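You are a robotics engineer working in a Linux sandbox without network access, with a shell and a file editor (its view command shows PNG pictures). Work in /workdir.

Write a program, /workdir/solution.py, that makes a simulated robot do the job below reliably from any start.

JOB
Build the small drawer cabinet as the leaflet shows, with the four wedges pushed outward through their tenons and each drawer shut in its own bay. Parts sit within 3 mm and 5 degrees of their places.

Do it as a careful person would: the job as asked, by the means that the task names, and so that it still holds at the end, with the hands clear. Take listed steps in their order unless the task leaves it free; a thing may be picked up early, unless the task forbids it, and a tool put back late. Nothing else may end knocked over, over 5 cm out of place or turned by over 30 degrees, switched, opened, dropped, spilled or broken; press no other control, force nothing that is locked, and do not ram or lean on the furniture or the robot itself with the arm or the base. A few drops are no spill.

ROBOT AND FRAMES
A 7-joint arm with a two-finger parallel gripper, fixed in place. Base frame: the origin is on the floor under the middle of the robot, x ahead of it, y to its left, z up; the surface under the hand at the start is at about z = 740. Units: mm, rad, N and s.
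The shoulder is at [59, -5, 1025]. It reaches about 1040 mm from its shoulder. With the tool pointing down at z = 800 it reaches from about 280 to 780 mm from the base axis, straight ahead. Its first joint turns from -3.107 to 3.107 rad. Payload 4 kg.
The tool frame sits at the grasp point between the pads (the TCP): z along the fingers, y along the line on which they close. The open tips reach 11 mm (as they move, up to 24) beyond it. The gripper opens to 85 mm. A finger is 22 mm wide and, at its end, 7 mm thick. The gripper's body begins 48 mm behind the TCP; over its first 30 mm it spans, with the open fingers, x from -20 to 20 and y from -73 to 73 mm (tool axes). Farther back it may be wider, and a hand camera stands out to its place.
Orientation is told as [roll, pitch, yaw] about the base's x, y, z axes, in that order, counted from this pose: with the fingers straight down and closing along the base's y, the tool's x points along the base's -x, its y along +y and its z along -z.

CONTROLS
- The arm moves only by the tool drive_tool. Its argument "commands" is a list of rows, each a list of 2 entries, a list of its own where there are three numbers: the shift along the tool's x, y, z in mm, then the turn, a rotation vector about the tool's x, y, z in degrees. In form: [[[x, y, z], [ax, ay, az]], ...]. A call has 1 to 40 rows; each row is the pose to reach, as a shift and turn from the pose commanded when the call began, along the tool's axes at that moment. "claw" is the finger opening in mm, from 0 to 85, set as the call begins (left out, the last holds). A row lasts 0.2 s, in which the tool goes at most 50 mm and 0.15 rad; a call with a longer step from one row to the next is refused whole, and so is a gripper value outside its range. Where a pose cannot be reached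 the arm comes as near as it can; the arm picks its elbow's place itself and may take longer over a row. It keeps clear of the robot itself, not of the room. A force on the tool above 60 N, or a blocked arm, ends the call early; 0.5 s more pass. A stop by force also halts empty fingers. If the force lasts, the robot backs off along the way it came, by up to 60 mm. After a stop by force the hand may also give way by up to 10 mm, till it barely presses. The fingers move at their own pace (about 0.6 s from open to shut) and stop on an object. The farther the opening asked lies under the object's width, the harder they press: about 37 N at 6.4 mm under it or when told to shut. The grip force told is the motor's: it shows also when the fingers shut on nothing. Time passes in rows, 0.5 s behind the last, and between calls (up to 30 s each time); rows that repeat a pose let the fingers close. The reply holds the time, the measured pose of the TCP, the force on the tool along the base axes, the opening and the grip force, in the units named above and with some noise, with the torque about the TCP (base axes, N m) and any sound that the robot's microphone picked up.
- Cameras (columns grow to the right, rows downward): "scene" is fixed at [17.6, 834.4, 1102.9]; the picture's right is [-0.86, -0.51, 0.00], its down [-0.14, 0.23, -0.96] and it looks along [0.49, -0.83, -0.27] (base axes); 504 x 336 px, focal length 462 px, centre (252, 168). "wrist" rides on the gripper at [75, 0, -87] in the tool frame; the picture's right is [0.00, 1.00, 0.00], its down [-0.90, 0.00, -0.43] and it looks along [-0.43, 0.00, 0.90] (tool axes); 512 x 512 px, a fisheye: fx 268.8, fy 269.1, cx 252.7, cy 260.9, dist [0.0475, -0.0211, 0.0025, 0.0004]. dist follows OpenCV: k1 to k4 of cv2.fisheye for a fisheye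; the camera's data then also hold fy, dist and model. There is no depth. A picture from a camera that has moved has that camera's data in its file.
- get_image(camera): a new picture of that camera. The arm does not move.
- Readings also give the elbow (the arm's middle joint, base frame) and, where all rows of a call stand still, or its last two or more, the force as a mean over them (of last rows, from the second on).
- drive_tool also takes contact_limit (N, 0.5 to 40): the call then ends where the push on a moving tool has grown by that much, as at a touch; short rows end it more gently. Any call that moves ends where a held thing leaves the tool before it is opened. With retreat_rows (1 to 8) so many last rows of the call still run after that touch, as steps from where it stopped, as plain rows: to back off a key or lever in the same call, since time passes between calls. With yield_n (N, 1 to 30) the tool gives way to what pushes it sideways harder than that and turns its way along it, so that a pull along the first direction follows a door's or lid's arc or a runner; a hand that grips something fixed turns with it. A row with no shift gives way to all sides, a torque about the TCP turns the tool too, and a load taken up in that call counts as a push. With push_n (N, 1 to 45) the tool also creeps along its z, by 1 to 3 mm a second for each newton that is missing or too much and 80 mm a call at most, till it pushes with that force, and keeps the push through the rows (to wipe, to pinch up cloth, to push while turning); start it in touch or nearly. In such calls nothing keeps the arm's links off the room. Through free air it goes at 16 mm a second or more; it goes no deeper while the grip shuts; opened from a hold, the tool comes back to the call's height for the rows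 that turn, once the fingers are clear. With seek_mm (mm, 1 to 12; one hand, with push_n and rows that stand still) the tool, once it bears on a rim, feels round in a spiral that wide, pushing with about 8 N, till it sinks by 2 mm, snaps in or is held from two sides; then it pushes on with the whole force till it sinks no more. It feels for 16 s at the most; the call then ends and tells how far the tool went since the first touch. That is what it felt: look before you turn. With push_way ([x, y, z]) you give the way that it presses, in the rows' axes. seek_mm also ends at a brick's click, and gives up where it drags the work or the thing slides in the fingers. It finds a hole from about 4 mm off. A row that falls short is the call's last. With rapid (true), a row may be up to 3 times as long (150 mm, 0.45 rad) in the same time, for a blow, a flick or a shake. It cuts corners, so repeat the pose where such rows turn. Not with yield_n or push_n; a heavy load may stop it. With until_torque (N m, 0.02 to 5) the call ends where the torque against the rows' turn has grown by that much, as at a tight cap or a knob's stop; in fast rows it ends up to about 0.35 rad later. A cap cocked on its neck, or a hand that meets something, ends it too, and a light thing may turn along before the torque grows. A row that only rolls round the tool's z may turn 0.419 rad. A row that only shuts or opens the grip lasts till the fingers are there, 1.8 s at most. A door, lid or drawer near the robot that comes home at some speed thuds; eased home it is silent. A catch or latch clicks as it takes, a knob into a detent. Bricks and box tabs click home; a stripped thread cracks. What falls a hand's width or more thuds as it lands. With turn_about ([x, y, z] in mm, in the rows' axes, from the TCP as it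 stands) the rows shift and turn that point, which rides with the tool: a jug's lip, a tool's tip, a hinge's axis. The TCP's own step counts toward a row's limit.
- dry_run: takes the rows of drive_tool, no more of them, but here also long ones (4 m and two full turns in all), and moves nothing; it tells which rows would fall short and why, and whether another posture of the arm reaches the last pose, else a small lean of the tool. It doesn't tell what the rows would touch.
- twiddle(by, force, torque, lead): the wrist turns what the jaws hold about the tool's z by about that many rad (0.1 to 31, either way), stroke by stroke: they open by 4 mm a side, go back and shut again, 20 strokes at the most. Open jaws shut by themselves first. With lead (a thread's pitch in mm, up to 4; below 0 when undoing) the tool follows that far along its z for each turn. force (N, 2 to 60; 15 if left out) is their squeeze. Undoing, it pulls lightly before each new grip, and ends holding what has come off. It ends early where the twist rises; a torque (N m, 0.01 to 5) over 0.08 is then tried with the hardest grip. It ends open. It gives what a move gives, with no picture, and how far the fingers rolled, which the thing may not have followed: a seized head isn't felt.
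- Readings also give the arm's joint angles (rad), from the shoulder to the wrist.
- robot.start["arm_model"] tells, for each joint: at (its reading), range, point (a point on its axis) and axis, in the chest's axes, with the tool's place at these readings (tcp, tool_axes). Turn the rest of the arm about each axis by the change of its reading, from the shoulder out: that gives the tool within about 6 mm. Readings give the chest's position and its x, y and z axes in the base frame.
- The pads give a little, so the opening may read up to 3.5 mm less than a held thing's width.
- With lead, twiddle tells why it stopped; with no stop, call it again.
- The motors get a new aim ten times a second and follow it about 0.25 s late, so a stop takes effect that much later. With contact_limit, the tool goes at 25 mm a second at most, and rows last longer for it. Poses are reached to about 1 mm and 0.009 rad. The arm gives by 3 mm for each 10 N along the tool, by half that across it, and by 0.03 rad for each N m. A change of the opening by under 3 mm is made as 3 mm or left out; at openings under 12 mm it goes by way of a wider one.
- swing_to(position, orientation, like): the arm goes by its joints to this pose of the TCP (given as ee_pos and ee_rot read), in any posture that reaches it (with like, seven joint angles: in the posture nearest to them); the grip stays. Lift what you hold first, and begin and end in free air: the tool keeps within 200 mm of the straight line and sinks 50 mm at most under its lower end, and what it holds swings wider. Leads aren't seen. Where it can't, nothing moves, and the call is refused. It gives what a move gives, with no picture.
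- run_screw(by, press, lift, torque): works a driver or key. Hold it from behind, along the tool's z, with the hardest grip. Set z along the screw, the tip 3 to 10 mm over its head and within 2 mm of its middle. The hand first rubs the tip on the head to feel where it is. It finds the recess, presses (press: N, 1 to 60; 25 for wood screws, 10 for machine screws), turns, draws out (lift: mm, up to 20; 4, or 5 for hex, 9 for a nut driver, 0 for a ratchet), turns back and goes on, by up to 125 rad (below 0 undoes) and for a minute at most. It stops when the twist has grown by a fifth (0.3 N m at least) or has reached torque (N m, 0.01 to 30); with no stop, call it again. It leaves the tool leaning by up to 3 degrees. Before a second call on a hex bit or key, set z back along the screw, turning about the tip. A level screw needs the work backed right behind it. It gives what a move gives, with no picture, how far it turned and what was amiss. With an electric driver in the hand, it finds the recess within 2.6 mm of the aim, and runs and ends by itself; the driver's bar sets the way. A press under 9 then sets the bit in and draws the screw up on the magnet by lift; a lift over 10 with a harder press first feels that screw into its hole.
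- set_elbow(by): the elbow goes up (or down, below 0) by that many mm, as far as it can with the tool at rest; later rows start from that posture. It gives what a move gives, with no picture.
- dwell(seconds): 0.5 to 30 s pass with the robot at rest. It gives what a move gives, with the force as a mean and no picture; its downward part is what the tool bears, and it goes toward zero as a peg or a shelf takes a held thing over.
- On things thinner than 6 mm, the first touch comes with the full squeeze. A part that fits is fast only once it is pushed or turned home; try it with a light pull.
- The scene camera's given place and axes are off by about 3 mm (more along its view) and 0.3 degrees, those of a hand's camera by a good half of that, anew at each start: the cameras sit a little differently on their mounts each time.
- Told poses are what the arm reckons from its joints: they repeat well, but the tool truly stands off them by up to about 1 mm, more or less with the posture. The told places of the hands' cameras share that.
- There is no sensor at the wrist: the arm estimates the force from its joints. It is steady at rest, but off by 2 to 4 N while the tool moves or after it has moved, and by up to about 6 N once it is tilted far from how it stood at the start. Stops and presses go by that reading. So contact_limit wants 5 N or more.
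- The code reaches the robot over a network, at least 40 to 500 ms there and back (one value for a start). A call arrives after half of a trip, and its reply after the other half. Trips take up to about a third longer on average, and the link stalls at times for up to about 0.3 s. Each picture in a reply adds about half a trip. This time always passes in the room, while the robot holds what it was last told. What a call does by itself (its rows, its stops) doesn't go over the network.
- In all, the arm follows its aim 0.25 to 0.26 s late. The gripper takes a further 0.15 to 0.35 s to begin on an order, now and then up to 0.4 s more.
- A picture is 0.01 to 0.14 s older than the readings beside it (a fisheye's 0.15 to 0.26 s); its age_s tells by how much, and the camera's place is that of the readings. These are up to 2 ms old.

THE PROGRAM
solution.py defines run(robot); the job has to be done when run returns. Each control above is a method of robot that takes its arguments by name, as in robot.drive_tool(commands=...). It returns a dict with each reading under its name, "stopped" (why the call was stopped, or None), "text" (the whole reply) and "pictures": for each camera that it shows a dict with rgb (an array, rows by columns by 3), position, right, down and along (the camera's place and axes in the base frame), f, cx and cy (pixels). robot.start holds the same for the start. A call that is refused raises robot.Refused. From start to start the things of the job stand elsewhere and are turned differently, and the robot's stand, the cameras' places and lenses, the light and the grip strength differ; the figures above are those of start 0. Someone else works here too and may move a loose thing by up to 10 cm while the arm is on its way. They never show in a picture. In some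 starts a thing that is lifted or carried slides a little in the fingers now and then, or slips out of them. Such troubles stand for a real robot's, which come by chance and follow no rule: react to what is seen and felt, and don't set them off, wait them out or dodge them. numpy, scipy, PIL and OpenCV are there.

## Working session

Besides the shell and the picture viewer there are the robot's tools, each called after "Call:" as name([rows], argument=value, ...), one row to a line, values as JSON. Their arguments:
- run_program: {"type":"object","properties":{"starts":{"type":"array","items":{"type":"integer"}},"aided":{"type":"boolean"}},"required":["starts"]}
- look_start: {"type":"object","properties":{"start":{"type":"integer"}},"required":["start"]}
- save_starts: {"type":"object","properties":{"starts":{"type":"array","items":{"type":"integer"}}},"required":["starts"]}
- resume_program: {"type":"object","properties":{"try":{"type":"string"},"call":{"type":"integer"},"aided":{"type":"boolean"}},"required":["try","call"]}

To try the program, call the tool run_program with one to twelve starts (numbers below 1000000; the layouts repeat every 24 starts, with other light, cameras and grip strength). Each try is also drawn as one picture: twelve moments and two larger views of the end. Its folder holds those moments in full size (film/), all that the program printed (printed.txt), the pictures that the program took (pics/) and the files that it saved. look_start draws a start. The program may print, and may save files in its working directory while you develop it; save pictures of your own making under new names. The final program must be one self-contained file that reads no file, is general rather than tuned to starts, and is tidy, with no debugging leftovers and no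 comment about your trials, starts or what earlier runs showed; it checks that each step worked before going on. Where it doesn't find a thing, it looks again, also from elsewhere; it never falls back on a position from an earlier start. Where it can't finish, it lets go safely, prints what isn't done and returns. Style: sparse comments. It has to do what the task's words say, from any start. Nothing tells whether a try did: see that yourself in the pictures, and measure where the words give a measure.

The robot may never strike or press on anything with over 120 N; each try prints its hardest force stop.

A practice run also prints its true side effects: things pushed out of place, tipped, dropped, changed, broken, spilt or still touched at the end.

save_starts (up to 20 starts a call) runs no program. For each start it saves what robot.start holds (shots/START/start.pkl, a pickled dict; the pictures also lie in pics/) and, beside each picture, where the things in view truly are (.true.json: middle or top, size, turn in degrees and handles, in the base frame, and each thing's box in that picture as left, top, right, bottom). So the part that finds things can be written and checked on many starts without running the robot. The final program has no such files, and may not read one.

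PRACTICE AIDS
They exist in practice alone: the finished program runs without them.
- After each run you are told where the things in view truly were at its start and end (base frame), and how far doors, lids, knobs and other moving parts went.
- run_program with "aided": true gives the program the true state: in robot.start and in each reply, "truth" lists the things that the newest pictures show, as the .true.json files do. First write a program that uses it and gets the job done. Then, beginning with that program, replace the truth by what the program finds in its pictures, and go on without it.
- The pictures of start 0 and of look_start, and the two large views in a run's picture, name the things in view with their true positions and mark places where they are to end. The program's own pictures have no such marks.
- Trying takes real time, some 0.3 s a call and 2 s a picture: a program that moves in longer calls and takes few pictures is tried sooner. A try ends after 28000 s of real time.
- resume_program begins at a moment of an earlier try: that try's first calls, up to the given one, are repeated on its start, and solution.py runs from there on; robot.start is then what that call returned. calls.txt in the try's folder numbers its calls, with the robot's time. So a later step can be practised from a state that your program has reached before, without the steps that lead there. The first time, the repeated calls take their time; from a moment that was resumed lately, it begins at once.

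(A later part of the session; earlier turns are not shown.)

```bash
cd /workdir && cat src/e_plan.py
```

```text
# ---------------------------------------------------------------- grips and seats

# the tool's pose in the part's frame, and the offset from which the open fingers come
Grip = namedtuple('Grip', 'T away width opening cost')


def grip_options(kind, base, headings, width, openings, options):
    """Each option: offset towards the camera's side, height of the fingertips, tilt in degrees and cost."""
    grips = []
    for heading, (offset, low, tilt, cost), (k, opening) in itertools.product(headings, options, enumerate(openings)):
        h, t, reach = np.radians(heading), np.radians(tilt), tip_reach(width)
        ahead = np.array([np.cos(h), np.sin(h), 0])
        at = (*base, low + reach * np.cos(t) + 11 * abs(np.sin(t))) + ahead * (offset - (reach - 8) * np.sin(t))
        away = Z * max(40.0, SHAPES[kind].hi[2] - low + 14)
        if kind == 'back' and tilt < 0:
            away = ahead * (130 - offset) + 8 * Z
        grips.append(Grip(tool_pose(*at, h, t), away, width, opening, cost + 0.6 * k))
    return grips


def tilted(offset, low, tilts, cost=0.0):
    return [(offset, low, tilt, cost + abs(tilt) / 25) for tilt in tilts]


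LENGTHWISE, CROSSWISE = (0, 180), (90, -90)


def side_grips(inward):
    return [grip for heading, cost in ((inward, 0), (inward + 180, 1.5))
            for grip in grip_options('left side', (0, 0), [heading], 66, (80,), tilted(0, 155, (0, 12, -10), cost))]


DRAWER_GRIPS = [grip for base, headings, width, openings, options in (
    ((0, -26), (-90,), 58, (74, 68), [(0, 9, -24, 0), (0, 9, -32, 0.6), (-2, 9, -18, 0.6)]),
    ((0, -26), (90,), 58, (74, 68), [(0, 9, 48, 1.5), (0, 9, 58, 2)]),
    ((0, 0), CROSSWISE, 58, (74, 68), tilted(0, 14, (0, 20, 40, 55), 2)),
    ((-27, 0), CROSSWISE, 4, (18,), tilted(0, 20, (0, 25, 50), 4)),
    ((27, 0), CROSSWISE, 4, (18,), tilted(0, 20, (0, 25, 50), 4)),
    ((0, -36), LENGTHWISE, 6, (18,), tilted(0, 27, (0, 25, 50), 4)))
    for grip in grip_options(DRAWERS[0], base, headings, width, openings, options)]
GRIPS = {
    'plinth': grip_options('plinth', (0, -2.5), CROSSWISE, 59.2, (62.2,), [(0, 18.3, 0, 0)]),
    'left side': side_grips(0), 'right side': side_grips(180),
    'back': grip_options('back', (0, 0), LENGTHWISE, 6, (22,),
                         [(45, 94, 0, 0.6), (25, 95, -15, 0), (18, 96, -24, 0.5), (12, 96, -30, 1)]),
    'divider': grip_options('divider', (0, 0), CROSSWISE, 9, (22,),
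                            [(0, 19, 0, 0), (0, 19, -15, 0.7), (-16, 18, 33, 1), (-20, 18, 27, 1.3),
                             (-16, 18, 45, 2), (-8, 22, 18, 1), (-8, 23, 33, 1.6), (20, 19, 0, 0.8), (-20, 19, 0, 1),
                             (14, 19, -15, 1)]),
    'shelf': grip_options('shelf', (0, -36), LENGTHWISE, 6, (20,), tilted(-12, 10.5, (0,)) + tilted(0, 10.5, (15, 30, 45))),
    'top': (grip_options('top', (0, 0), LENGTHWISE, 12, (28,), tilted(0, 16, (0, 15, 30, 45)))
            + grip_options('top', (0, 0), CROSSWISE, 66, (80,), tilted(0, 15, (0, 20, 35, 45, 55, 62), 1))),
    'wedge': grip_options('wedge', (0, -16), CROSSWISE, 10, (24, 18), tilted(0, 2, (0, 12, -12, 25, 40, 52))),
    **dict.fromkeys(DRAWERS, DRAWER_GRIPS)}
GRIPS = {kind: sorted(grips, key=lambda grip: grip.cost) for kind, grips in GRIPS.items()}

# a part's pose in the plinth's frame, the turns that leave it the same, and offsets on its way in:
# where it waits, where it is lined up, and where it is let go
Seat = namedtuple('Seat', 'index name kind T turns wait ready free')


def seats():
    def seat(name, kind, x, y, z, wait, ready, turns=(0,), yaw=0, free=(0, 0, 0)):
        return Seat(0, name, kind, frame((x, y, 24 + z), yaw), turns, *np.array([wait, ready, free], float))

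    steps = [seat(kind, kind, x, 0, 0, (0, 0, 34), (0, 0, 19)) for kind, x in (('right side', 105), ('left side', -105))]
    steps.append(seat('back', 'back', 0, 37, 0, (0, 12, 162), (0, 0.5, 156), LENGTHWISE))
    steps += [seat('bottom divider', 'divider', x, -2.5, -7, (0, -10, 22), (0, -0.3, 11), LENGTHWISE) for x in (34.5, -34.5)]
    for level, z in (('lower', 42), ('upper', 97)):
        steps.append(seat(level + ' shelf', 'shelf', 0, -6, z, (0, -98, 0), (0, -83, 0)))
        steps.append(seat(level + ' divider', 'divider', 0, -2.5, z + 5, (0, -10, 30), (0, 0, 22), LENGTHWISE))
    steps.append(seat('top', 'top', 0, 0, 151.2, (0, -105, 56), (0, 0, 43), LENGTHWISE))
    steps += [seat('wedge', 'wedge', 101 * k, y, 163.2, (-30 * k, 0, 34), (-29 * k, 0, 1), yaw=-90 * k)
              for y in (20, -20) for k in (1, -1)]
    steps += [seat(kind, kind, x, -5, 0, (0, -93, 8), (0, -84, 1), free=(0, -38, 0))
              for kind, x in zip(DRAWERS, (-69, 0, 69))]
    return [step._replace(index=k) for k, step in enumerate(steps)]


SEATS = seats()
STAGES = [joined([(SHAPES['plinth'], frame())] + [(SHAPES[seat.kind], seat.T) for seat in SEATS[:k]])
          for k in range(len(SEATS) + 1)]


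class Thing:
    def __init__(self, kind, T, shape=None):
        self.kind, self.shape, self.T = kind, shape or SHAPES[kind], T
        self.racked = kind in dict(RACKED)

    def boxes(self):
        return [(self.T, box) for box in self.shape.boxes]

    @property
    def centre(self):
        return apply(self.T, self.shape.middle)


def moved_balls(T, balls):
    return np.c_[apply(T, balls[:, :3]), balls[:, 3]]


def release_opening(grip):
    return min(grip.opening, grip.width + 8)


def seat_pose(site, seat, turn, offset):
    return site @ shifted(seat.T @ frame(yaw=turn), offset)


class Layout:
    """What is known to stand where, and what the arm can do there. A price tells how awkward that is."""

    def __init__(self, chain):
        self.chain, self.things, self.cabinet, self.room = chain, [], None, None
        self.walls, self.furniture = [(frame((0, 0, TABLE)), (-2000, 2000, -2000, 2000, -100, 270))], []

    def furnish(self, room):
        """The rack is fixed to the table, so it tells where the table's edges, the walls and the stores are."""
        self.room = room
        self.walls = [(room, box) for box in ((-2000, 2000, -2000, 2000, -100, 0), (860, 1000, -2000, 2000, 0, 1500),
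                                              (-2000, 2000, 470, 600, 0, 1500))]
        self.furniture = [(room, (-700, -280, -150, 130, 0, 45)), (room, (-700, -420, 170, 470, 0, 270))]
        self.furniture += [(room @ T, box) for kind, T in STANDS for box in SHAPES[kind].boxes]

    def cover(self, *without):
        return self.furniture + [box for thing in self.things if thing not in without for box in thing.boxes()]

    def solids(self, *without, extra=()):
        return Boxes(self.walls + self.cover(*without) + list(extra))

    def on_table(self, shape, T):
        corners = apply(inv(self.room) @ T, grid(*np.c_[shape.lo, shape.hi]))
        return (corners[:, :2] > (-270, -222)).all() and (corners[:, :2] < (840, 400)).all()

    def price(self, solids, poses, gap, least):
        slack = min(self.chain.slack(T) for T in poses)
        if slack < 3:
            return np.inf
        clearance = solids.clearance(np.vstack([moved_balls(T, gripper_balls(gap)) for T in poses]), least + 3)
        return max(0, 30 - slack) / 15 + (least + 3 - clearance) / 3 if clearance >= least else np.inf

    def pick_price(self, T, grip, solids):
        poses = [T @ shifted(grip.T, offset) for offset in (25 * Z, *np.linspace(grip.away, 0 * Z, 4))]
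        return self.price(solids, poses, grip.opening, 1.0)

    def seat_price(self, site, seat, turn, grip, solids):
        poses = [seat_pose(site, seat, turn, offset) @ grip.T
                 for offset in (seat.wait, *np.linspace(seat.ready, seat.free, 4))]
        price = self.price(solids, poses, grip.width, 0.8)
        return price + self.price(solids, poses[-1:], release_opening(grip), 0.3) / 2 if price < np.inf else price

    def plans(self, T, site, seat, solids, count=3):
        """The cheapest ways to take a part from a pose (None: from anywhere) straight to its seat."""
        plans = []
        for grip in GRIPS[seat.kind]:
            if len(plans) >= count and grip.cost >= plans[count - 1][0]:
                break
            price = grip.cost + (0 if T is None else self.pick_price(T, grip, solids))
            for turn in seat.turns if price < np.inf else ():
                total = price + self.seat_price(site, seat, turn, grip, solids)
                if total < np.inf:
                    plans = sorted(plans + [(total, grip, turn)], key=lambda plan: plan[0])
        return plans

    def cheapest(self, T, site, seat, solids):
        return min((plan[0] for plan in self.plans(T, site, seat, solids, 1)), default=np.inf)

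    def queue(self, kind, site):
        """The things of a kind in the order of use: those that the growing cabinet would hem in come first."""
        return sorted((t for t in self.things if t.kind == kind), key=lambda t: np.linalg.norm(t.centre - site[:3, 3]))

    def way_in(self, site, seat):
        """The balls of a part on its way to the seat."""
        return np.vstack([moved_balls(seat_pose(site, seat, 0, offset), SHAPES[seat.kind].balls())
                          for offset in (seat.wait, seat.ready)])

    def site_price(self, site):
        """How awkward the whole job is with the plinth here, if the loose parts were out of the way."""
        racked, total = [t for t in self.things if t.racked], 0.0
        for seat in SEATS[-3:] + SEATS[:-3]:
            stage, options = Thing('plinth', site, STAGES[seat.index]), []
            for part in [t for t in self.queue(seat.kind, site) if t in racked] or [None]:
                others = [box for t in racked if t is not part and seat.kind not in DRAWERS for box in t.boxes()]
                if Boxes(self.furniture + others).clearance(self.way_in(site, seat)) > 4:
                    solids = Boxes(self.walls + self.furniture + others + stage.boxes())
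                    options += [(price, part) for price, _, _ in self.plans(part and part.T, site, seat, solids, 1)]
                if options:
                    break
            if not options:
                return np.inf
            total, racked = total + options[0][0], [t for t in racked if t is not options[0][1]]
        return total

    def crowd(self, balls, margin, *without):
        """The loose things that lie within a margin of the balls."""
        return [t for t in self.things
                if not t.racked and t not in without and Boxes(t.boxes()).clearance(balls) < margin]

    def site(self):
        """The best place to move the plinth to, its price and the grip for it."""
        plinth, balls = self.cabinet, SHAPES['plinth'].balls()
        loose = [t for t in self.things if not t.racked]
        fixed, solids, here = Boxes(self.cover(*loose)), self.solids(*loose), inv(self.room) @ plinth.T
        small, large = (Boxes([box for t in loose if t is not plinth and (t.kind == 'wedge') == wedge
                               for box in t.boxes()]) for wedge in (True, False))
        grips = [grip for grip in GRIPS['plinth'] if self.pick_price(plinth.T, grip, self.solids(plinth)) < np.inf]
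        sites, best = [], (np.inf, None, None)
        for x, y, yaw in grid(span(-100, 125, 25), span(-100, 80, 20), span(-50, 50, 10)):
            site = self.room @ frame(here[:3, 3] + (x, y, 0), yaw)
            body = moved_balls(site, balls)
            if self.on_table(SHAPES['plinth'], site) and fixed.clearance(body, 12) >= 12:
                crowded = 3 * (small.clearance(body, 9) < 9) + 7 * (large.clearance(body, 9) < 9)
                sites.append((np.hypot(x, y) / 40 + abs(yaw) / 20 + crowded, site))
        for effort, site in sorted(sites, key=lambda pair: pair[0]):
            if effort + 9 > best[0]:
                break
            carries = [(self.pick_price(site, grip, solids), grip) for grip in grips]
            price, grip = min(carries, key=lambda pair: pair[0], default=(np.inf, None))
            if price < np.inf:
                best = min(best, (effort + self.site_price(site), site, grip), key=lambda option: option[0])
        return best

    def spot(self, thing, seat, site, tries=400):
        """A free place from where the thing can go to its seat, and a grip that takes it there."""
        stage = Thing('plinth', site, STAGES[seat.index])
        lane = [(site, (-135, 135, -165, 60, 0, 30))] if seat.kind in DRAWERS else [(site, (-135, 135, -65, 65, 0, 30))]
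        now, later = self.solids(thing), self.solids(thing, self.cabinet, extra=stage.boxes())
        taken = Boxes(self.cover(thing) + lane)
        carries = [(grip.cost / 2 + self.pick_price(thing.T, grip, now), grip) for grip in GRIPS[thing.kind]]
        carries = [carry for carry in carries if carry[0] < np.inf]
        finals = [grip for _, grip, _ in self.plans(None, site, seat, Boxes(self.walls + stage.boxes()), 4)]
        places = apply(self.room, grid(span(-240, 810, 25), span(-195, 330, 25), [0]))
        efforts = np.array([np.linalg.norm(p - thing.T[:3, 3]) / 200 + abs(self.chain.polar(p)[0] - 560) / 120
                            for p in places])
        roomy = taken.distance(places + 10 * Z).min(0) > (thing.shape.hi - thing.shape.lo)[:2].min() / 2 + 16
        balls, best = thing.shape.balls(), (np.inf, None, None)
        for effort, place in sorted(zip(efforts[roomy], places[roomy].tolist()))[:tries if carries else 0]:
            if effort > best[0] - 1:
                break
            for yaw in range(0, 360, 30):
                T = frame(place, yaw_of(self.room) + yaw)
                gap = taken.clearance(moved_balls(T, balls))
                if gap < 14 or not self.on_table(thing.shape, T):
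                    continue
                final = min((grip.cost + self.pick_price(T, grip, later) for grip in finals), default=np.inf)
                for price, grip in carries:
                    price += effort + final + (30 - gap) / 12
                    if price < best[0]:
                        best = min(best, (price + self.pick_price(T, grip, now), T, grip), key=lambda spot: spot[0])
        return best[1:]
```

```bash
cd /workdir && cat src/f_hand.py
```

```text
# ---------------------------------------------------------------- looking and handling

LOOSE = ('plinth', 'top', 'shelf', 'shelf', *DRAWERS, 'wedge', 'wedge', 'wedge', 'wedge')


class Worker:
    """Moves about, keeps the layout up to date, and takes and sets down things."""

    def __init__(self, robot):
        self.arm = Arm(robot)
        self.chain, self.layout = self.arm.chain, Layout(self.arm.chain)
        self.finder = self.held = self.hold = self.grip = None

    def planner(self, opening=None):
        gaps = {round(min(self.arm.gap, 85))} | ({round(opening)} if opening is not None else set())
        body = [gripper_balls(gap) for gap in gaps]
        if self.held:
            body.append(moved_balls(self.hold, self.held.shape.balls()))
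        return Planner(self.chain, self.layout.solids(self.held), np.vstack(body), 32 if self.held else 45)

    def reach(self, T, then=(), opening=None, easy=False):
        """Goes to a pose if there is a way."""
        poses = self.planner(opening).route(self.arm.q, self.arm.aim, T, then, easy)
        if poses is None:
            return False
        arrived = self.arm.glide(poses, **({} if opening is None else {'claw': float(opening)}))
        if self.arm.reply['stopped']:
            raise Trouble('the arm was stopped on its way')
        return arrived

    def go(self, T, then=(), opening=None):
        if self.reach(T, then, opening):
            return
        note('no route', pose(T), self.arm.q)  # dbg
        high = self.lookout(self.chain.polar(self.arm.aim[:3, 3])[1], 440, 1130, 0)
        if self.held:
            high = tool_pose(*high[:2, 3], 1180, *tool_state(self.arm.aim)[3:])
        if self.reach(high):
            self.arm.swing(high)
        if not self.reach(T, then, opening):
            raise Trouble('the arm finds no way')

    def lookout(self, azimuth, radius, height, tilt):
        return tool_pose(*self.chain.place(radius, azimuth), height, azimuth, np.radians(tilt))

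    def scan(self, xs, radius, height, tilt):
        """Pictures from above, in the directions of these places along the table."""
        views = []
        for x in xs:
            azimuth = self.chain.polar(apply(self.layout.room, (x, 0, 0)))[1]
            if self.reach(self.lookout(azimuth, radius, height, tilt), opening=0):
                views.append(self.arm.look())
        return views

    def watch(self, thing, distance, earlier=(), across=None):
        """A picture of a thing from near by, taken otherwise than the earlier ones."""
        planner, cover = self.planner(), Boxes(self.layout.cover(thing, self.held))
        lo, hi = thing.shape.lo, thing.shape.hi
        points = apply(thing.T, grid(*np.linspace(lo, hi, 4).T[:2], (lo[2] + 3, hi[2])))
        centre, azimuth, options = thing.centre, self.chain.polar(thing.centre)[1], []
        for turn, tilt, scale in itertools.product(range(-150, 181, 30), (-20, 0, 20, 40, 58), (1, 1.3, 1.7)):
            T = tool_pose(0, 0, 0, azimuth + np.radians(turn), np.radians(tilt))
            T = shifted(T, centre - apply(T, (75 - 0.11 * distance * scale, 0, distance * scale - 87)))
            if self.chain.slack(T) < 8 or planner.clearance(T, 20) < 20:
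                continue
            eye = (T @ self.arm.hand_eye)[:3, 3]
            shift, angle = apart(self.arm.aim, T)
            price = shift / 500 + angle / 150 + abs(turn) / 300 + abs(tilt) / 70 + 2 * scale
            price += 6 * cover.hide(eye, points).mean()
            price += sum(2.5 * np.exp(-(apart(view.tool, T)[1] / 60) ** 2) for view in earlier)
            if across is not None:
                price += 5 * max(0, 0.55 - abs(unit(eye - centre) @ across))
            options.append((price, T))
        for easy, (_, T) in itertools.product((True, False), sorted(options, key=lambda option: option[0])[:6]):
            if self.reach(T, easy=easy):
                return self.arm.look()
        raise Trouble(f'no view of the {thing.kind}')

    def find_rack(self):
        arm, views = self.arm, []
        arm.move(shifted(arm.aim, Z * max(0, 1090 - arm.aim[2, 3])), claw=0.0)
        arm.swing(self.lookout(np.radians(30), 400, 1120, 10))
        for azimuth in (30, 62, 5, 95, -25):
            self.go(self.lookout(np.radians(azimuth), 490, 1120, 12))
            views.append(arm.look())
            self.finder = Finder(views)
            found = views[1:] and self.finder.find(views, 'kit', (frame((0, 0, TABLE)), (-400, 1000, -800, 1000)), [], 8)
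            if found:
                return views, frame((*found[0].T[:2, 3], TABLE), yaw_of(found[0].T))
        raise Trouble('the rack is nowhere to be seen')

    def collect(self, views, kinds):
        """Adds the things of these kinds that the views show, and returns the kinds that are still missing."""
        layout, missing = self.layout, []
        for kind in dict.fromkeys(kinds):
            need = kinds.count(kind)
            fits = self.finder.find(views, kind, (layout.room, (-280, 860, -240, 400)), layout.cover(), need + 2)
            layout.things += [Thing(kind, fit.T) for fit in fits[:need]]
            missing += [kind] * (need - len(fits))
        return missing

    def hunt(self, kinds):
        """Looks for things all over the table, from one side after another."""
        views = []
        for xs, *stance in (((-120, 120, 330, 520), 660, 1050, 22), ((600, 350, 100, -150), 430, 1060, 5),
                            ((-200, 0, 220, 420, 640), 610, 1000, 45), ((680, 430, 200, -50), 590, 1010, 0)):
            if kinds:
                views = views[-5:] + self.scan(xs, *stance)
                kinds = self.collect(views, kinds)
        if kinds:
            raise Trouble('not found: ' + ', '.join(kinds))

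    def survey(self):
        layout = self.layout
        views, room = self.find_rack()
        layout.furnish(room)
        layout.things = [Thing(kind, room @ T) for kind, T in RACKED]
        layout.walls.append((room, (320, 860, 150, 470, 0, 270)))
        views += self.scan((-100, 130, 360, 600), 590, 1090, 14)
        self.hunt(self.collect(views, ['plinth']))
        layout.cabinet = layout.things[-1]
        self.calibrate()
        room = Fit(views, SHAPES['kit'], room, spread(5, 5, 0, 0, 0, 1), layout.cabinet.boxes()).T
        layout.furnish(frame((*room[:2, 3], layout.cabinet.T[2, 3]), yaw_of(room)))
        layout.things = [Thing(kind, layout.room @ T) for kind, T in RACKED] + [layout.cabinet]
        missing = self.collect(views, LOOSE[1:-4])
        layout.furniture += self.finder.leaflet(views, layout.room, layout.cover())
        self.hunt(missing + self.collect(views, LOOSE[-4:]))
        for thing in layout.things:  # dbg
            note(thing.kind, pose(inv(layout.room) @ thing.T), versus(thing))  # dbg

    def calibrate(self):
        """Finds the camera's true place on the hand, and the plinth's front, from views round the plinth."""
        plinth = self.layout.cabinet
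        for _ in range(3):
            views, cover = [], self.layout.cover(plinth)
            for k in range(4):
                views.append(self.watch(plinth, 215, views, plinth.T[:3, 1] if k == 3 else None))
            fits = self.finder.find(views[-1:], 'plinth', (plinth.T, (-260, 260, -260, 260)), cover, 2)
            if fits:
                plinth.T = max((fits[0].T, fits[0].T @ frame(yaw=180)),
                               key=lambda T: self.finder.marked(views, 'plinth', T, cover))
                plinth.T, score = calibrate(views, plinth.shape, frame((*plinth.T[:2, 3], TABLE), yaw_of(plinth.T)), cover)
                note('calibrated', round(score, 2), pose(self.arm.mount), pose(plinth.T))  # dbg
                if score > 0.55:
                    self.finder.depth_doubt = 0.0
                    return
            self.arm.mount[:] = np.eye(4)
        raise Trouble('the camera could not be checked against the plinth')

    def follow(self, thing, views, reach=6.0):
        """Measures a thing that should be about where it was. Tells whether it is."""
        size = np.linalg.norm((thing.shape.hi - thing.shape.lo)[:2])
        limits = spread(reach, reach, 0, 0, 0, min(8.0, 110 * reach / size))
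        if thing.racked:
            limits = spread(2.5, 2.5, 0.3, 0.7, 0.7, 1.5)
        fit = Fit(views, thing.shape, thing.T, limits, self.layout.cover(thing), (0, 0, 0) if thing.racked else None)
        note('follow', thing.kind, round(fit.score, 2), fit.count, pose(inv(thing.T) @ fit.T), versus(thing, fit.T))  # dbg
        if fit.score > 0.45 and fit.count > 20:
            thing.T = fit.T
            return True
        return False

    def refind(self, thing, view):
        """Looks round the place where a loose thing was."""
        area = frame((*thing.T[:2, 3], self.layout.room[2, 3])), (-220, 220, -220, 220)
        fits = self.finder.find([view], thing.kind, area, self.layout.cover(thing))
        if fits:
            note('moved', thing.kind, pose(inv(thing.T) @ fits[0].T))  # dbg
            thing.T = fits[0].T
        return bool(fits)

    def review(self, view, *without):
        """Follows the loose things that a picture shows well."""
        for thing in self.layout.things:
            if thing.racked or thing in without or thing.shape is not SHAPES[thing.kind]:
                continue
            points = apply(thing.T, grid(*np.linspace(thing.shape.lo, thing.shape.hi, 4).T[:2], [thing.shape.hi[2] / 2]))
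            if (np.linalg.norm(thing.centre - view.eye) < 330
                    and view.sees(points, Boxes(self.layout.cover(thing))).mean() > 0.9):
                if not self.follow(thing, [view], 4.0):
                    self.refind(thing, view)

    def inspect(self, thing):
        """Looks at a thing from near by until its place and its front are sure."""
        size, views = np.linalg.norm(thing.shape.hi - thing.shape.lo), []
        for lost in range(4):
            across = thing.T[:3, 0] if thing.kind == 'wedge' else None
            view = self.watch(thing, max(150, 0.8 * size), views, across)
            views.append(view)
            if not self.follow(thing, [view]):
                if thing.racked or not self.refind(thing, view):
                    wide = self.watch(thing, 330, views)
                    if thing.racked or not self.refind(thing, wide):
                        continue
                views = []
                continue
            self.review(view, thing)
            if thing.kind not in MARKS and thing.kind != 'wedge':
                return
            fit = self.finder.prove(views, thing.kind, thing.T, self.layout.cover(thing), 4.0)
            note('inspect', thing.kind, round(fit.score, 2), round(fit.lead, 2), versus(thing, fit.T))  # dbg
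            if fit.score > 0.45 and fit.lead > 0.07:
                thing.T = fit.T
                return
        raise Trouble(f'the {thing.kind} is not where it was')

    def take(self, thing, grip):
        arm, planned = self.arm, thing.T
        self.go(thing.T @ shifted(grip.T, grip.away), [thing.T @ grip.T], grip.opening)
        view = arm.look()
        if not self.follow(thing, [view], 4.0) or apart(planned, thing.T)[0] > 5:
            raise Trouble(f'the {thing.kind} has moved')
        self.review(view, thing)
        if self.layout.pick_price(thing.T, grip, self.layout.solids(thing)) == np.inf:
            raise Trouble(f'something is in the way of the {thing.kind}')
        above, G = thing.T @ shifted(grip.T, grip.away), thing.T @ grip.T
        if arm.drive([above] + line(above, G, 5) + [G], contact_limit=12.0):
            reached = arm.tool
            arm.claw(0)
            note('gripped', thing.kind, 'gap', arm.gap, 'off', pose(inv(G) @ reached), 'F', arm.force)  # dbg
            if abs(arm.gap - grip.width) < 3:
                self.held, self.grip = thing, grip
                self.hold = shifted(inv(grip.T), (inv(reached) @ G)[:3, 3] * (1, 0, 1))
                return self.lift()
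        arm.claw(grip.opening)
        arm.move(above)
        raise Trouble(f'the {thing.kind} could not be gripped')

    def lift(self):
        arm = self.arm
        height = next((h for h in (60, 40) if self.chain.slack(shifted(arm.aim, Z * h)) > 10), 25)
        arm.glide(line(arm.aim, shifted(arm.aim, Z * 20), 7) + line(shifted(arm.aim, Z * 20), shifted(arm.aim, Z * height), 15))
        self.check_grip()

    def check_grip(self):
        if abs(self.arm.gap - self.grip.width) > 3:
            raise Trouble(f'the {self.held.kind} has slipped out')

    def see_held(self, view):
        """Measures how the held thing lies in the fingers."""
        self.check_grip()
        thing, closing = self.held, np.abs(self.grip.T[:3, 1]).round()
        thing.T, pivot = view.tool @ self.hold, inv(self.hold)[:3, 3]
        view, cover = view.of_hand(), self.layout.cover(thing) + gripper_boxes(view.tool, view.gap)
        tight = Fit([view], thing.shape, thing.T, spread(*(1.2 - 0.6 * closing), 0.8, 0.8, 0.8), cover, pivot, False)
        wide = Fit([view], thing.shape, thing.T, spread(*(9 - 8.3 * closing), *(1 + 8 * closing)), cover, pivot)
        fit = tight
        note('held', thing.kind, round(tight.score, 2), round(wide.score, 2), fit.count, pose(inv(thing.T) @ tight.T), pose(inv(thing.T) @ wide.T), versus(thing, fit.T), 'nominal', versus(thing, view.tool @ inv(self.grip.T)))  # dbg
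        if fit.score > 0.35:
            thing.T, self.hold = fit.T, inv(view.tool) @ fit.T

    def let_go(self, way):
        arm, thing = self.arm, self.held
        thing.T, self.held = arm.tool @ self.hold, None
        arm.claw(release_opening(self.grip))
        arm.glide(line(arm.aim, shifted(arm.aim, way * 0.3), 8) + line(shifted(arm.aim, way * 0.3), shifted(arm.aim, way), 20))

    def set_down(self, T):
        arm, thing = self.arm, self.held
        self.go(shifted(T, Z * 45) @ inv(self.hold), [T @ inv(self.hold)])
        view = arm.look()
        self.see_held(view)
        self.review(view, thing)
        low = T @ inv(self.hold)
        arm.drive(line(arm.aim, shifted(low, Z * 20), 15))
        arm.drive(line(arm.aim, shifted(low, -Z * 0.7), 4) + [shifted(low, -Z * 0.7)], contact_limit=8.0)
        self.let_go(self.grip.away[2] * Z)
        thing.T = frame((*thing.T[:2, 3], T[2, 3]), yaw_of(thing.T))
```

```bash
cd /workdir && cat src/g_job.py
```

```text
# ---------------------------------------------------------------- the job

class Builder(Worker):
    def __init__(self, robot):
        super().__init__(robot)
        self.done = 0

    def solids_for(self, thing, seat, site):
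        stage = Thing('plinth', site, STAGES[seat.index])
        return self.layout.solids(thing, self.layout.cabinet, extra=stage.boxes())

    def fetch(self, thing, seat, site):
        """Lays a thing where it is in no one's way and can be taken to its seat."""
        self.inspect(thing)
        T, grip = self.layout.spot(thing, seat, site)
        if grip is None:
            raise Trouble(f'there is no way to bring the {thing.kind} nearer')
        note('fetch', thing.kind, pose(inv(self.layout.room) @ thing.T), pose(inv(self.layout.room) @ T), tool_state(grip.T))  # dbg
        self.take(thing, grip)
        self.set_down(T)

    def seat_for(self, thing):
        return [seat for seat in SEATS if seat.kind == thing.kind][-1]

    def place_plinth(self):
        layout, plinth = self.layout, self.layout.cabinet
        if layout.site_price(plinth.T) < 14:
            return
        _, site, grip = layout.site()
        if grip is None:
            raise Trouble('there is no good place for the plinth')
        note('site', pose(inv(layout.room) @ site))  # dbg
        for thing in layout.crowd(moved_balls(site, plinth.shape.balls()), 9, plinth):
            self.fetch(thing, self.seat_for(thing), site)
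        self.inspect(plinth)
        self.take(plinth, grip)
        self.set_down(site)
        self.inspect(plinth)

    def lay_out(self):
        """Fetches the loose parts that the cabinet would hem in later."""
        layout, site = self.layout, self.layout.cabinet.T
        for thing in [t for t in layout.things if not t.racked and t is not layout.cabinet]:
            seat = self.seat_for(thing)
            solids = self.solids_for(thing, seat, site)
            later = min(grip.cost + layout.pick_price(thing.T, grip, solids) for grip in GRIPS[thing.kind])
            now = min(grip.cost + layout.pick_price(thing.T, grip, layout.solids(thing)) for grip in GRIPS[thing.kind])
            if later == np.inf and now < np.inf:
                self.fetch(thing, seat, site)

    def choose(self, seat):
        """The thing for a seat, looked at from near by, and the grip and turn to put it in with."""
        layout, site = self.layout, self.layout.cabinet.T
        for other in layout.crowd(layout.way_in(site, seat), 6, layout.cabinet):
            if other.kind != seat.kind or seat.kind not in DRAWERS:
                self.fetch(other, self.seat_for(other), site)
        queue = layout.queue(seat.kind, site)
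        thing = next((t for t in queue if layout.cheapest(t.T, site, seat, layout.solids(t)) < np.inf), queue[0])
        for _ in range(3):
            self.inspect(thing)
            site = layout.cabinet.T
            plans = layout.plans(thing.T, site, seat, layout.solids(thing))
            if plans:
                return (thing, *plans[0][1:])
            others = [t for t in layout.things if not t.racked and t not in (thing, layout.cabinet)]
            blocker = next((t for t in others if layout.cheapest(None if not thing.racked else thing.T, site, seat, layout.solids(thing, t)) < np.inf), None)
            if thing.racked or layout.cheapest(None, site, seat, layout.solids(thing)) == np.inf:
                if blocker is None:
                    break
                self.fetch(blocker, self.seat_for(blocker), site)
            else:
                self.fetch(thing, seat, site)
        raise Trouble(f'the {seat.name} is out of reach')

    def see_cabinet(self, view):
        cabinet = self.layout.cabinet
        cover = self.layout.cover(cabinet)
        fit = Fit([view], cabinet.shape, cabinet.T, spread(0.8, 0.8, 0.3, 0, 0, 0.3), cover, (0, 0, 0), False)
        wide = Fit([view], cabinet.shape, cabinet.T, spread(7, 7, 0.3, 0, 0, 3), cover, (0, 0, 0))
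        note('cabinet', round(fit.score, 2), round(wide.score, 2), fit.count, pose(inv(cabinet.T) @ fit.T)[[0, 1, 2, 5]], pose(inv(cabinet.T) @ wide.T)[[0, 1, 5]], versus(cabinet, fit.T))  # dbg
        fit = wide if wide.score > fit.score + 0.06 else fit
        if fit.count < 60:
            return cabinet.T
        if fit.score < 0.3:
            raise Trouble('the cabinet is not where it was')
        cabinet.T = frame((*fit.T[:2, 3], cabinet.T[2, 3]), yaw_of(fit.T))
        return fit.T

    def measure(self, seat, turn):
        """Looks at the held part and the cabinet. Returns the cabinet's pose and the part's offset from its seat."""
        view = self.arm.look()
        self.see_held(view)
        site = self.see_cabinet(view)
        return site, inv(site) @ self.held.T @ inv(seat.T @ frame(yaw=turn))

    def put_in(self, seat, turn):
        arm, cabinet = self.arm, self.layout.cabinet

        def tool_at(site, offset):
            return seat_pose(site, seat, turn, offset) @ inv(self.hold)

        def offset_of(site):
            return (inv(site) @ self.held.T)[:3, 3] - seat.T[:3, 3]

        self.go(tool_at(cabinet.T, seat.wait), [tool_at(cabinet.T, seat.ready), tool_at(cabinet.T, seat.free)])
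        way = unit(seat.free - seat.ready)
        for attempt in range(4):
            site, _ = self.measure(seat, turn)
            if attempt == 0:
                arm.move(tool_at(site, (seat.wait + seat.ready) / 2 if seat.kind == 'wedge' else seat.ready), 14)
                site, _ = self.measure(seat, turn)
            arm.move(tool_at(site, seat.ready), 8)
            note('ready', seat.name, pose(inv(tool_at(site, seat.ready)) @ arm.tool), 'F', arm.force)  # dbg
            start, entered, end = (tool_at(site, o) for o in (seat.ready, seat.ready + 12 * way, seat.free + 1.2 * way))
            through = arm.drive(line(start, entered, 2.5) + line(entered, end, 5) + [end], contact_limit=12.0)
            note('pushed', through, 'F', arm.force, arm.reply['torque'], arm.reply.get('sound'), arm.reply.get('sounds'))  # dbg
            site, error = self.measure(seat, turn)
            short = (seat.free - offset_of(site)) @ way
            note('short %.1f' % short, offset_of(site), pose(error)[3:], versus(self.held))  # dbg
            if short < 1.8:
                return
            arm.move(shifted(arm.aim, -site[:3, :3] @ way * (np.linalg.norm(seat.free - seat.ready) - short)), 8)
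        raise Trouble(f'the {seat.name} does not go in')

    def shut(self, seat):
        """Pushes a drawer home with a fingertip on each side of its knob."""
        arm, site = self.arm, self.layout.cabinet.T

        def pusher(site, y):
            T = tool_pose(0, 0, 0, -np.pi / 2, np.radians(-36))
            low, front = apply(T, (11, 0, tip_reach(26)))[2], apply(T, (-11, 0, tip_reach(26)))[1]
            return site @ shifted(T, seat.T[:3, 3] + (0, y - 39 - front, 5 - low))

        self.go(pusher(site, seat.free[1] - 24), [pusher(site, 0)], 26)
        site = self.see_cabinet(arm.look())
        arm.drive(line(arm.aim, pusher(site, 0.6), 4) + [pusher(site, 0.6)], contact_limit=14.0)
        arm.move(pusher(site, -30), 12)

    def build(self, seat):
        layout = self.layout
        thing, grip, turn = self.choose(seat)
        note('==', seat.name, tool_state(grip.T), grip.opening, turn)  # dbg
        self.take(thing, grip)
        self.put_in(seat, turn)
        site = layout.cabinet.T
        if seat.kind in DRAWERS:
            self.let_go(site[:3, :3] @ (0, -40, 30))
            self.shut(seat)
            thing.T = layout.cabinet.T @ seat.T
        else:
            self.let_go(site[:3, :3] @ (0, -14, 14) + 30 * Z if seat.kind == 'shelf' else Z * max(grip.away[2], 45))
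        view = self.arm.look()
        site = self.see_cabinet(view)
        fit = Fit([view], thing.shape, seat_pose(site, seat, 0, 0 * Z), spread(3, 3, 3, 2, 2, 2), layout.cover(thing))
        note('seated', seat.name, round(fit.score, 2), fit.count, pose(inv(seat_pose(site, seat, 0, 0 * Z)) @ fit.T), versus(thing, fit.T))  # dbg
        layout.things.remove(thing)
        self.done += 1
        layout.cabinet.shape = STAGES[self.done]

    def work(self):
        if resumed(self): return self.assemble()  # dbg
        self.survey()
        self.place_plinth()
        self.lay_out()
        self.assemble()

    def assemble(self):
        while self.done < len(SEATS):
            if checkpoint(self): break  # dbg
            self.build(SEATS[self.done])


def run(robot):
    builder = Builder(robot)
    builder.work()
```

```bash
cd /workdir && cat debug.py dev.py build.py mk.sh rs.sh nt.sh ev.py ed.py r tmp/lay.py; ls runs runs/017* | head -80
```

```text
# ---------------------------------------------------------------- debugging
import pickle, time, traceback
np.set_printoptions(precision=2, suppress=True, linewidth=200)
REC = None
def pose(T): return np.r_[T[:3, 3], np.degrees(Rotation.from_matrix(T[:3, :3]).as_euler('xyz'))]
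def note(*a):
    if REC is not None:
        s = '[%d %.0f] ' % (len(REC.log), max([d.get('clock', 0) for _, _, d in REC.log[-6:]])) + ' '.join(str(x) for x in a)
        REC.notes.append(s)
        if REC.echo: print(s)
class Recorder:
    def __init__(s, robot, echo=False):
        s.robot, s.start, s.Refused, s.log, s.notes, s.echo = robot, robot.start, robot.Refused, [], [], echo
        s.keep('start', {}, robot.start)
    def keep(s, name, kw, d):
        e = dict(d); e['pictures'] = {c: {k: v for k, v in p.items() if k != 'rgb'} for c, p in (d.get('pictures') or {}).items()}
        s.log.append((name, kw, e))
    def __getattr__(s, name):
        def call(**kw):
            try: d = getattr(s.robot, name)(**kw)
            except s.Refused as e:
                s.log.append((name, kw, {'refused': str(e)})); note('REFUSED', e); raise
            s.keep(name, kw, d); return d
        return call
    def truth(s):
        return [d['truth'] for _, _, d in s.log if 'truth' in d]
plain_run = run
def run(robot):
    global REC
    REC = Recorder(robot)
    if STATE is not None: REC.start = dict(STATE['start'], pictures={'wrist': STATE['wrist']})
    t = time.time(); c = time.process_time()
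    try: plain_run(REC)
    except Exception: note(traceback.format_exc()); print(traceback.format_exc()[-150:])
    finally:
        note('wall %.0f cpu %.0f' % (time.time() - t, time.process_time() - c))
        pickle.dump(REC.log, open('log.pkl', 'wb')); open('notes.txt', 'w').write('\n'.join(REC.notes) + '\n')
LIMIT = 99
NAMES = {'plinth': ('cabinet plinth', 12), 'left side': ('left cabinet side', 86.5), 'right side': ('right cabinet side', 86.5), 'back': ('white back panel', 75.5), 'divider': ('brown divider', 24.5),
         'shelf': ('lipped shelf', 11.5), 'top': ('crested top board', 29), 'wedge': ('dark wedge', 8), **{d: (d, 20) for d in DRAWERS}}
def versus(thing, T=None):
    if REC is None or not REC.truth(): return ''
    T = thing.T if T is None else T; name, z = NAMES[thing.kind]; c = apply(T, (0, -8 if thing.kind in DRAWERS else 0, z))
    ts = [t for t in REC.truth()[-1] if t['name'] == name]
    if not ts: return ''
    t = min(ts, key=lambda t: np.linalg.norm(c - t['centre']))
    if np.linalg.norm(c - t['centre']) > 30: return 'true?'
    return 'err %s %.0f tilt %s' % (np.round(c - t['centre'], 1), np.degrees(wrap(np.radians(yaw_of(T) + 90 * (thing.kind == 'wedge') - t['yaw']))), t['tilt'])
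STATE = None
def checkpoint(b):
    L = b.layout
    plain = {k: v for k, v in vars(b).items() if k not in ('arm', 'chain', 'layout', 'finder', 'held', 'hold', 'grip')}
    state = dict(wrist={k: v for k, v in REC.start['pictures']['wrist'].items() if k != 'rgb'}, start={k: v for k, v in REC.start.items() if k not in ('pictures', 'truth')} if STATE is None else STATE['start'], aim=b.arm.aim, mount=b.arm.mount, hand_eye=b.arm.hand_eye, finder=vars(b.finder),
                 room=L.room, walls=L.walls, furniture=L.furniture, things=[(t is L.cabinet, {k: v for k, v in vars(t).items() if k != 'shape'}) for t in L.things], plain=plain,
                 q=b.arm.q, gap=b.arm.gap, tool=b.arm.tool)
    calls = sum('refused' not in d for _, _, d in REC.log) - 1
    pickle.dump(state, open('state_%02d.pkl' % b.done, 'wb')); note('CHECKPOINT', b.done, 'calls', calls)
    return b.done >= LIMIT
def restore(b, s):
    b.arm.aim, b.arm.hand_eye, b.arm.q, b.arm.gap, b.arm.tool = s['aim'], s['hand_eye'], s['q'], s['gap'], s['tool']; b.arm.mount[:] = s['mount']
    b.finder = Finder.__new__(Finder); vars(b.finder).update(s['finder']); vars(b).update(s['plain'])
    L = b.layout; L.room, L.walls, L.furniture, L.things = s['room'], s['walls'], s['furniture'], []
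    for is_cabinet, d in s['things']:
        t = Thing(d['kind'], d['T']); vars(t).update(d); L.things.append(t)
        if is_cabinet: L.cabinet, t.shape = t, STAGES[b.done]
def resumed(b):
    if STATE is None: return False
    restore(b, STATE); return True
import glob, json, os, pickle, sys, time
src=''.join(open(f).read() for f in sorted(glob.glob('/workdir/src/*.py')))
exec(compile(src,'src','exec'),globals())
np.set_printoptions(precision=2,suppress=True,linewidth=170)
from mont import mont
from lib0 import loadpic
CAM=frame((75,0,-87),rot=np.array([[0,1,0],[-0.9015,0,-0.4328],[-0.4328,0,0.9015]]).T)
def oldview(f,gap,mount):
    p=loadpic(f); ax=np.array([p[k] for k in('right','down','along')]).T
    return View(p,CAM,gap,mount)
def draw(v,items,scale=2,crop=None,others=(),gain=1.0):
    rgb=255*(v.rgb/255)**(1/gain)
    im=cv2.resize(np.clip(rgb,0,255).astype(np.uint8)[:,:,::-1],None,fx=scale,fy=scale,interpolation=cv2.INTER_CUBIC).copy()
    cs,_=cv2.findContours(v.open,cv2.RETR_LIST,cv2.CHAIN_APPROX_NONE)
    cv2.drawContours(im,[c*scale for c in cs],-1,(255,0,0),1)
    alluv=[]
    for shape,T in items:
        e=Edges(v,shape,T,list(others),4)
        if not e.count: continue
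        o,w=e.match(1.0); alluv.append(e.uv)
        for uv,ww in zip(e.uv,w):
            cv2.circle(im,tuple(((uv+0.5)*scale-0.5).round().astype(int).tolist()),1,(0,255,0) if ww>0.4 else (0,0,255),-1)
    if crop and alluv:
        u=np.vstack(alluv); c=(u.min(0)+u.max(0))/2; c=np.clip(c,crop/2,512-crop/2); x0,y0=((c-crop/2)*scale).astype(int)
        im=im[y0:y0+crop*scale,x0:x0+crop*scale]
    return im
def pose(T): return np.r_[T[:3,3],np.degrees(Rotation.from_matrix(T[:3,:3]).as_euler('xyz'))]
def orth(view,o,u,v,ur,vr,S=6,tick=10,gain=1.0):
    o,u,v=[np.array(a,float) for a in (o,u,v)]
    U,V=np.meshgrid(np.arange(ur[0]*S,ur[1]*S)/S,np.arange(vr[0]*S,vr[1]*S)/S)
    uv=view.project(o+U[...,None]*u+V[...,None]*v).astype(np.float32)
    im=cv2.remap(view.rgb[:,:,::-1],uv[...,0],uv[...,1],cv2.INTER_CUBIC)
    im=np.clip(255*(np.clip(im,0,255)/255.)**(1/gain),0,255).astype(np.uint8).copy()
    for a in range(int(np.ceil(ur[0]/tick))*tick,int(ur[1]),tick):
        x=int((a-ur[0])*S); cv2.putText(im,str(a),(x-10,12),0,0.4,(255,255,0),1)
        for b in range(int(np.ceil(vr[0]/tick))*tick,int(vr[1]),tick):
            y=int((b-vr[0])*S); cv2.drawMarker(im,(x,y),(255,0,255),0,5,1)
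    for b in range(int(np.ceil(vr[0]/tick))*tick,int(vr[1]),tick):
        cv2.putText(im,str(b),(0,int((b-vr[0])*S)+4),0,0.4,(255,255,0),1)
    return im
KIND={'cabinet plinth':('plinth',0),'left cabinet side':('left side',24),'right cabinet side':('right side',24),'white back panel':('back',6),'brown divider':('divider',10),'lipped shelf':('shelf',0),'crested top board':('top',0),'dark wedge':('wedge',0),'blue drawer':('blue drawer',0),'red drawer':('red drawer',0),'yellow drawer':('yellow drawer',0)}
def truth_pose(t):
    kind,z=KIND[t['name']]; T=frame(t['centre'][:2]+[TABLE+z],t['yaw']-(90 if kind=='wedge' else 0))
    if kind in DRAWERS: T=T@frame((0,8,0))
    return kind,T
def truths(lists):
    out=[]
    for l in lists:
        for t in l:
            if t['name'] not in KIND: continue
            k,T=truth_pose(t)
            if not any(k==k2 and apart(T,T2)[0]<8 for k2,T2 in out): out.append((k,T))
    return out
def survey(run):
    L=pickle.load(open(f'runs/{run}/log.pkl','rb')); fs=sorted(glob.glob(f'runs/{run}/pics/*_wrist.png'))[1:]
    mount=np.eye(4); return [View(loadpic(f),HAND_EYE,0,mount) for f in fs], truths([d['truth'] for _,_,d in L if 'truth' in d]), L
def shape_of(k): return SHAPES[k]
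def note(*a): print(*a)
def versus(*a): return ''
def runviews(run,mount=None):
    """log index (1-based count as in notes) -> View"""
    L=pickle.load(open(f'runs/{run}/log.pkl','rb')); fs=sorted(glob.glob(f'runs/{run}/pics/*_wrist.png'))
    mount=np.eye(4) if mount is None else mount; gap=85; out={}; metas=[(f,json.load(open(f[:-4]+'.json'))) for f in fs]
    for i,(n,kw,d) in enumerate(L):
        gap=d.get('finger_gap',gap)
        if n=='get_image' and 'wrist' in d.get('pictures',{}):
            p=d['pictures']['wrist']; k=min(range(len(metas)),key=lambda k:np.abs(np.array(metas[k][1]['position'])-p['position']).sum()+abs(int(os.path.basename(metas[k][0])[:3])-i)*1e-3)
            q=dict(p); q['rgb']=cv2.imread(metas[k][0])[:,:,::-1]; v=View(q,HAND_EYE,gap,mount); v.truth=d.get('truth'); v.file=metas[k][0]; out[i+1]=v
    return out,L
def mount_of(run):
    import re
    for l in open(f'runs/{run}/notes.txt'):
        if ' calibrated ' in l:
            v=np.array(re.findall(r'\[([^\]]*)\]',l)[1].split(),float); M=frame(v[:3],rot=Rotation.from_euler('xyz',v[3:],degrees=True).as_matrix())
    return M
def P(*v): return frame(v[:3],rot=Rotation.from_euler('xyz',v[3:],degrees=True).as_matrix())
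def save(name,ims,cols=2):
    h=max(i.shape[0] for i in ims); w=max(i.shape[1] for i in ims)
    ims=[cv2.copyMakeBorder(i,0,h-i.shape[0],0,w-i.shape[1],0) for i in ims]+[np.zeros((h,w,3),np.uint8)]*(-len(ims)%cols)
    cv2.imwrite(name,np.vstack([np.hstack(ims[k:k+cols]) for k in range(0,len(ims),cols)]))
import sys,glob,re
mode=sys.argv[1]; extra=sys.argv[2:]
s=''.join(open(f).read() for f in sorted(glob.glob('/workdir/src/*.py')))
for f in extra: s+=open(f).read()
if mode=='final': s=''.join(l for l in s.splitlines(True) if not l.rstrip().endswith('# dbg'))
else: s+=open('/workdir/debug.py').read()
compile(s,'solution.py','exec'); open('/workdir/solution.py','w').write(s); print(len(s.splitlines()),'lines')
#!/bin/bash
cd /workdir && python3 build.py dbg && sed -i "s/^LIMIT = 99/LIMIT = ${1:-99}/" solution.py
#!/bin/bash
# rs.sh run stage [limit]: build a solution that resumes from a saved state
cd /workdir && ./mk.sh ${3:-99} && python3 - <<P
import base64
open('solution.py','a').write("import base64\nSTATE = pickle.loads(base64.b64decode(%r))\n" % base64.b64encode(open('runs/$1/state_%02d.pkl' % $2,'rb').read()))
P
grep "CHECKPOINT $2 " runs/$1/notes.txt
#!/bin/bash
# nt.sh run from to
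awk -v a=${2:-0} -v b=${3:-9999} '{n=substr($1,2)+0} /^\[/{on=(n>=a&&n<=b)} on' /workdir/runs/$1/notes.txt | sed -E 's/ +/ /g; s/\[ /[/g; s/ \]/]/g; s/stopped in row ([0-9]+): the force on the tool changed by as much as was asked; the commanded pose now lies on the row.s line, as far along as the tool got/touch row \1/; s/([0-9])\. /\1 /g; s/ tilt / t/g' | grep -v '^ *~\|^ *File\|^ *\^' | cut -c1-${W:-220}
"""Events in aided runs: things moved from afar, and slides in the fingers."""
from dev import *
for run in sys.argv[1:]:
    run=os.path.basename(run); L=pickle.load(open(f'runs/{run}/log.pkl','rb')); known=[]; tool=None; held=None; carries=0; out=[]
    for i,(n,kw,d) in enumerate(L):
        if 'ee_pos' in d: last,tool=tool,frame(d['ee_pos'],rot=Rotation.from_euler('xyz',d['ee_rot']).as_matrix()@READ_ZERO)
        ts=[t for t in d.get('truth',[]) if t['name'] in KIND]
        if 'ee_pos' not in d: continue
        if 'left the tool' in str(d.get('stopped')): out.append(f"OUT {held and held[0]} call {i+1} carry {carries} z {tool[2,3]:.0f}"); held=None
        if kw.get('claw')==0 and len(kw['commands'])==1 and d['finger_gap']>2:
            t=min(ts,key=lambda t:np.linalg.norm(t['centre']-tool[:3,3])); held=[t['name'],apply(inv(tool),t['centre']),t['tilt'],i]; carries+=1
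        elif 'claw' in kw and held: held=None
        elif held:
            c=[t for t in ts if t['name']==held[0]]
            if c:
                t=min(c,key=lambda t:np.linalg.norm(apply(inv(tool),t['centre'])-held[1])); p=apply(inv(tool),t['centre'])
                if np.linalg.norm(p-held[1])>2.2 and np.linalg.norm(p-held[1])<40 or (t['tilt']-held[2])>1.5:
                    out.append(f"slide {held[0]} call {i+1} carry {carries} +{i-held[3]} {'touch' if 'contact_limit' in kw else ''} {np.round(p-held[1],1)} tilt {held[2]}>{t['tilt']}"); held[1],held[2]=p,t['tilt']
    print(run,carries,'carries',*out,sep='\n   ' if out else ' ')
def sub(f,a,b,n=1):
    f='/workdir/src/'+[x for x in __import__('os').listdir('/workdir/src') if x.startswith(f)][0]
    s=open(f).read(); assert s.count(a)>=1,(f,a); assert n==0 or s.count(a)==1,('ambiguous',f,a); open(f,'w').write(s.replace(a,b))
def between(f,a,b,new):
    f='/workdir/src/'+[x for x in __import__('os').listdir('/workdir/src') if x.startswith(f)][0]
    s=open(f).read(); assert s.count(a)==1,(f,a,s.count(a)); i=s.index(a); j=s.index(b,i+1) if b else len(s); open(f,'w').write(s[:i]+new+s[j:])
#!/bin/bash
PYTHONPATH=/workdir:$PYTHONPATH exec python3 "$@"
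from dev import *
def note(*a): pass
import dev; dev.note=note
def layout(n):
    st=pickle.load(open(f'shots/{n}/start.pkl','rb')); lists=[]
    for f in glob.glob(f'shots/{n}/**/*.true.json',recursive=True):
        d=json.load(open(f)); lists.append(d if isinstance(d,list) else d['things'])
    for r in glob.glob(f'runs/012_start{n+24}/log.pkl'): lists+=[d['truth'] for _,_,d in pickle.load(open(r,'rb')) if 'truth' in d]
    tr=truths(lists); W=Layout(Chain(st))
    ls=[T for k,T in tr if k=='left side']; F=ls[0]@frame((117,0,-24)); W.furnish(F)
    W.things=[Thing(k,F@T) for k,T in RACKED]+[Thing(k,T) for k,T in tr if k not in dict(RACKED)]
    W.cabinet=[t for t in W.things if t.kind=='plinth'][0]
    return st,W
if __name__=='__main__':
  for n in range(24):
    st,W=layout(n); c=W.cabinet
    if abs(wrap(np.radians(yaw_of(c.T)-yaw_of(W.room))))>2: c.T=c.T@frame(yaw=180)
    pieces=[(SHAPES['plinth'],frame())]; o=[]; t0=time.time()
    for seat in SEATS:
        cand=[t for t in W.things if t.kind==seat.kind]
        so=W.seat_options(c.T,seat,Boxes(W.boxes(*cand)))
        ps=[(W.plans(t,seat),t) for t in cand]; ps.sort(key=lambda p:p[0][0][0] if p[0] else 99)
        if not so: o.append(seat.kind[:2]+':SEAT')
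        elif not ps: o.append(seat.kind[:2]+':-')
        elif not ps[0][0]: o.append(seat.kind[:2]+':PICK')
        else: p,g,turn=ps[0][0][0]; o.append('%s:%.1f/%d'%(seat.kind[:2],p,round(np.degrees(tool_state(g.T)[4]))))
        if ps: W.things.remove(ps[0][1])
        pieces.append((SHAPES[seat.kind],seat.T)); c.shape=joined(pieces)
    print(n,'r%d'%W.chain.polar(c.T[:3,3])[0],' '.join(o))
runs:
002_start1
004_start0
005_start0
006_start0
007_start0
008_start0
009_start0
009_start2
009_start3
009_start6
010_start0
010_start1
010_start10
010_start11
010_start2
010_start3
010_start4
010_start5
010_start6
010_start7
010_start8
010_start9
011_start7
012_start24
012_start25
012_start26
012_start27
012_start28
012_start29
012_start30
012_start31
012_start32
012_start33
012_start34
012_start35
013_start1
013_start6
014_start1
014_start6
015_start1
015_start2
015_start5
015_start6
016_start1
016_start2
016_start5
016_start6
017_start1
017_start10
017_start11
017_start5
017_start8
017_start9

runs/017_start1:
calls.txt
film
film.png
log.pkl
notes.txt
pics
printed.txt
solution.py
state_00.pkl
state_01.pkl
state_02.pkl
state_03.pkl
state_04.pkl
state_05.pkl
state_06.pkl
state_07.pkl
state_08.pkl
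state_09.pkl
state_10.pkl
state_11.pkl
state_12.pkl
state_13.pkl

runs/017_start10:
```

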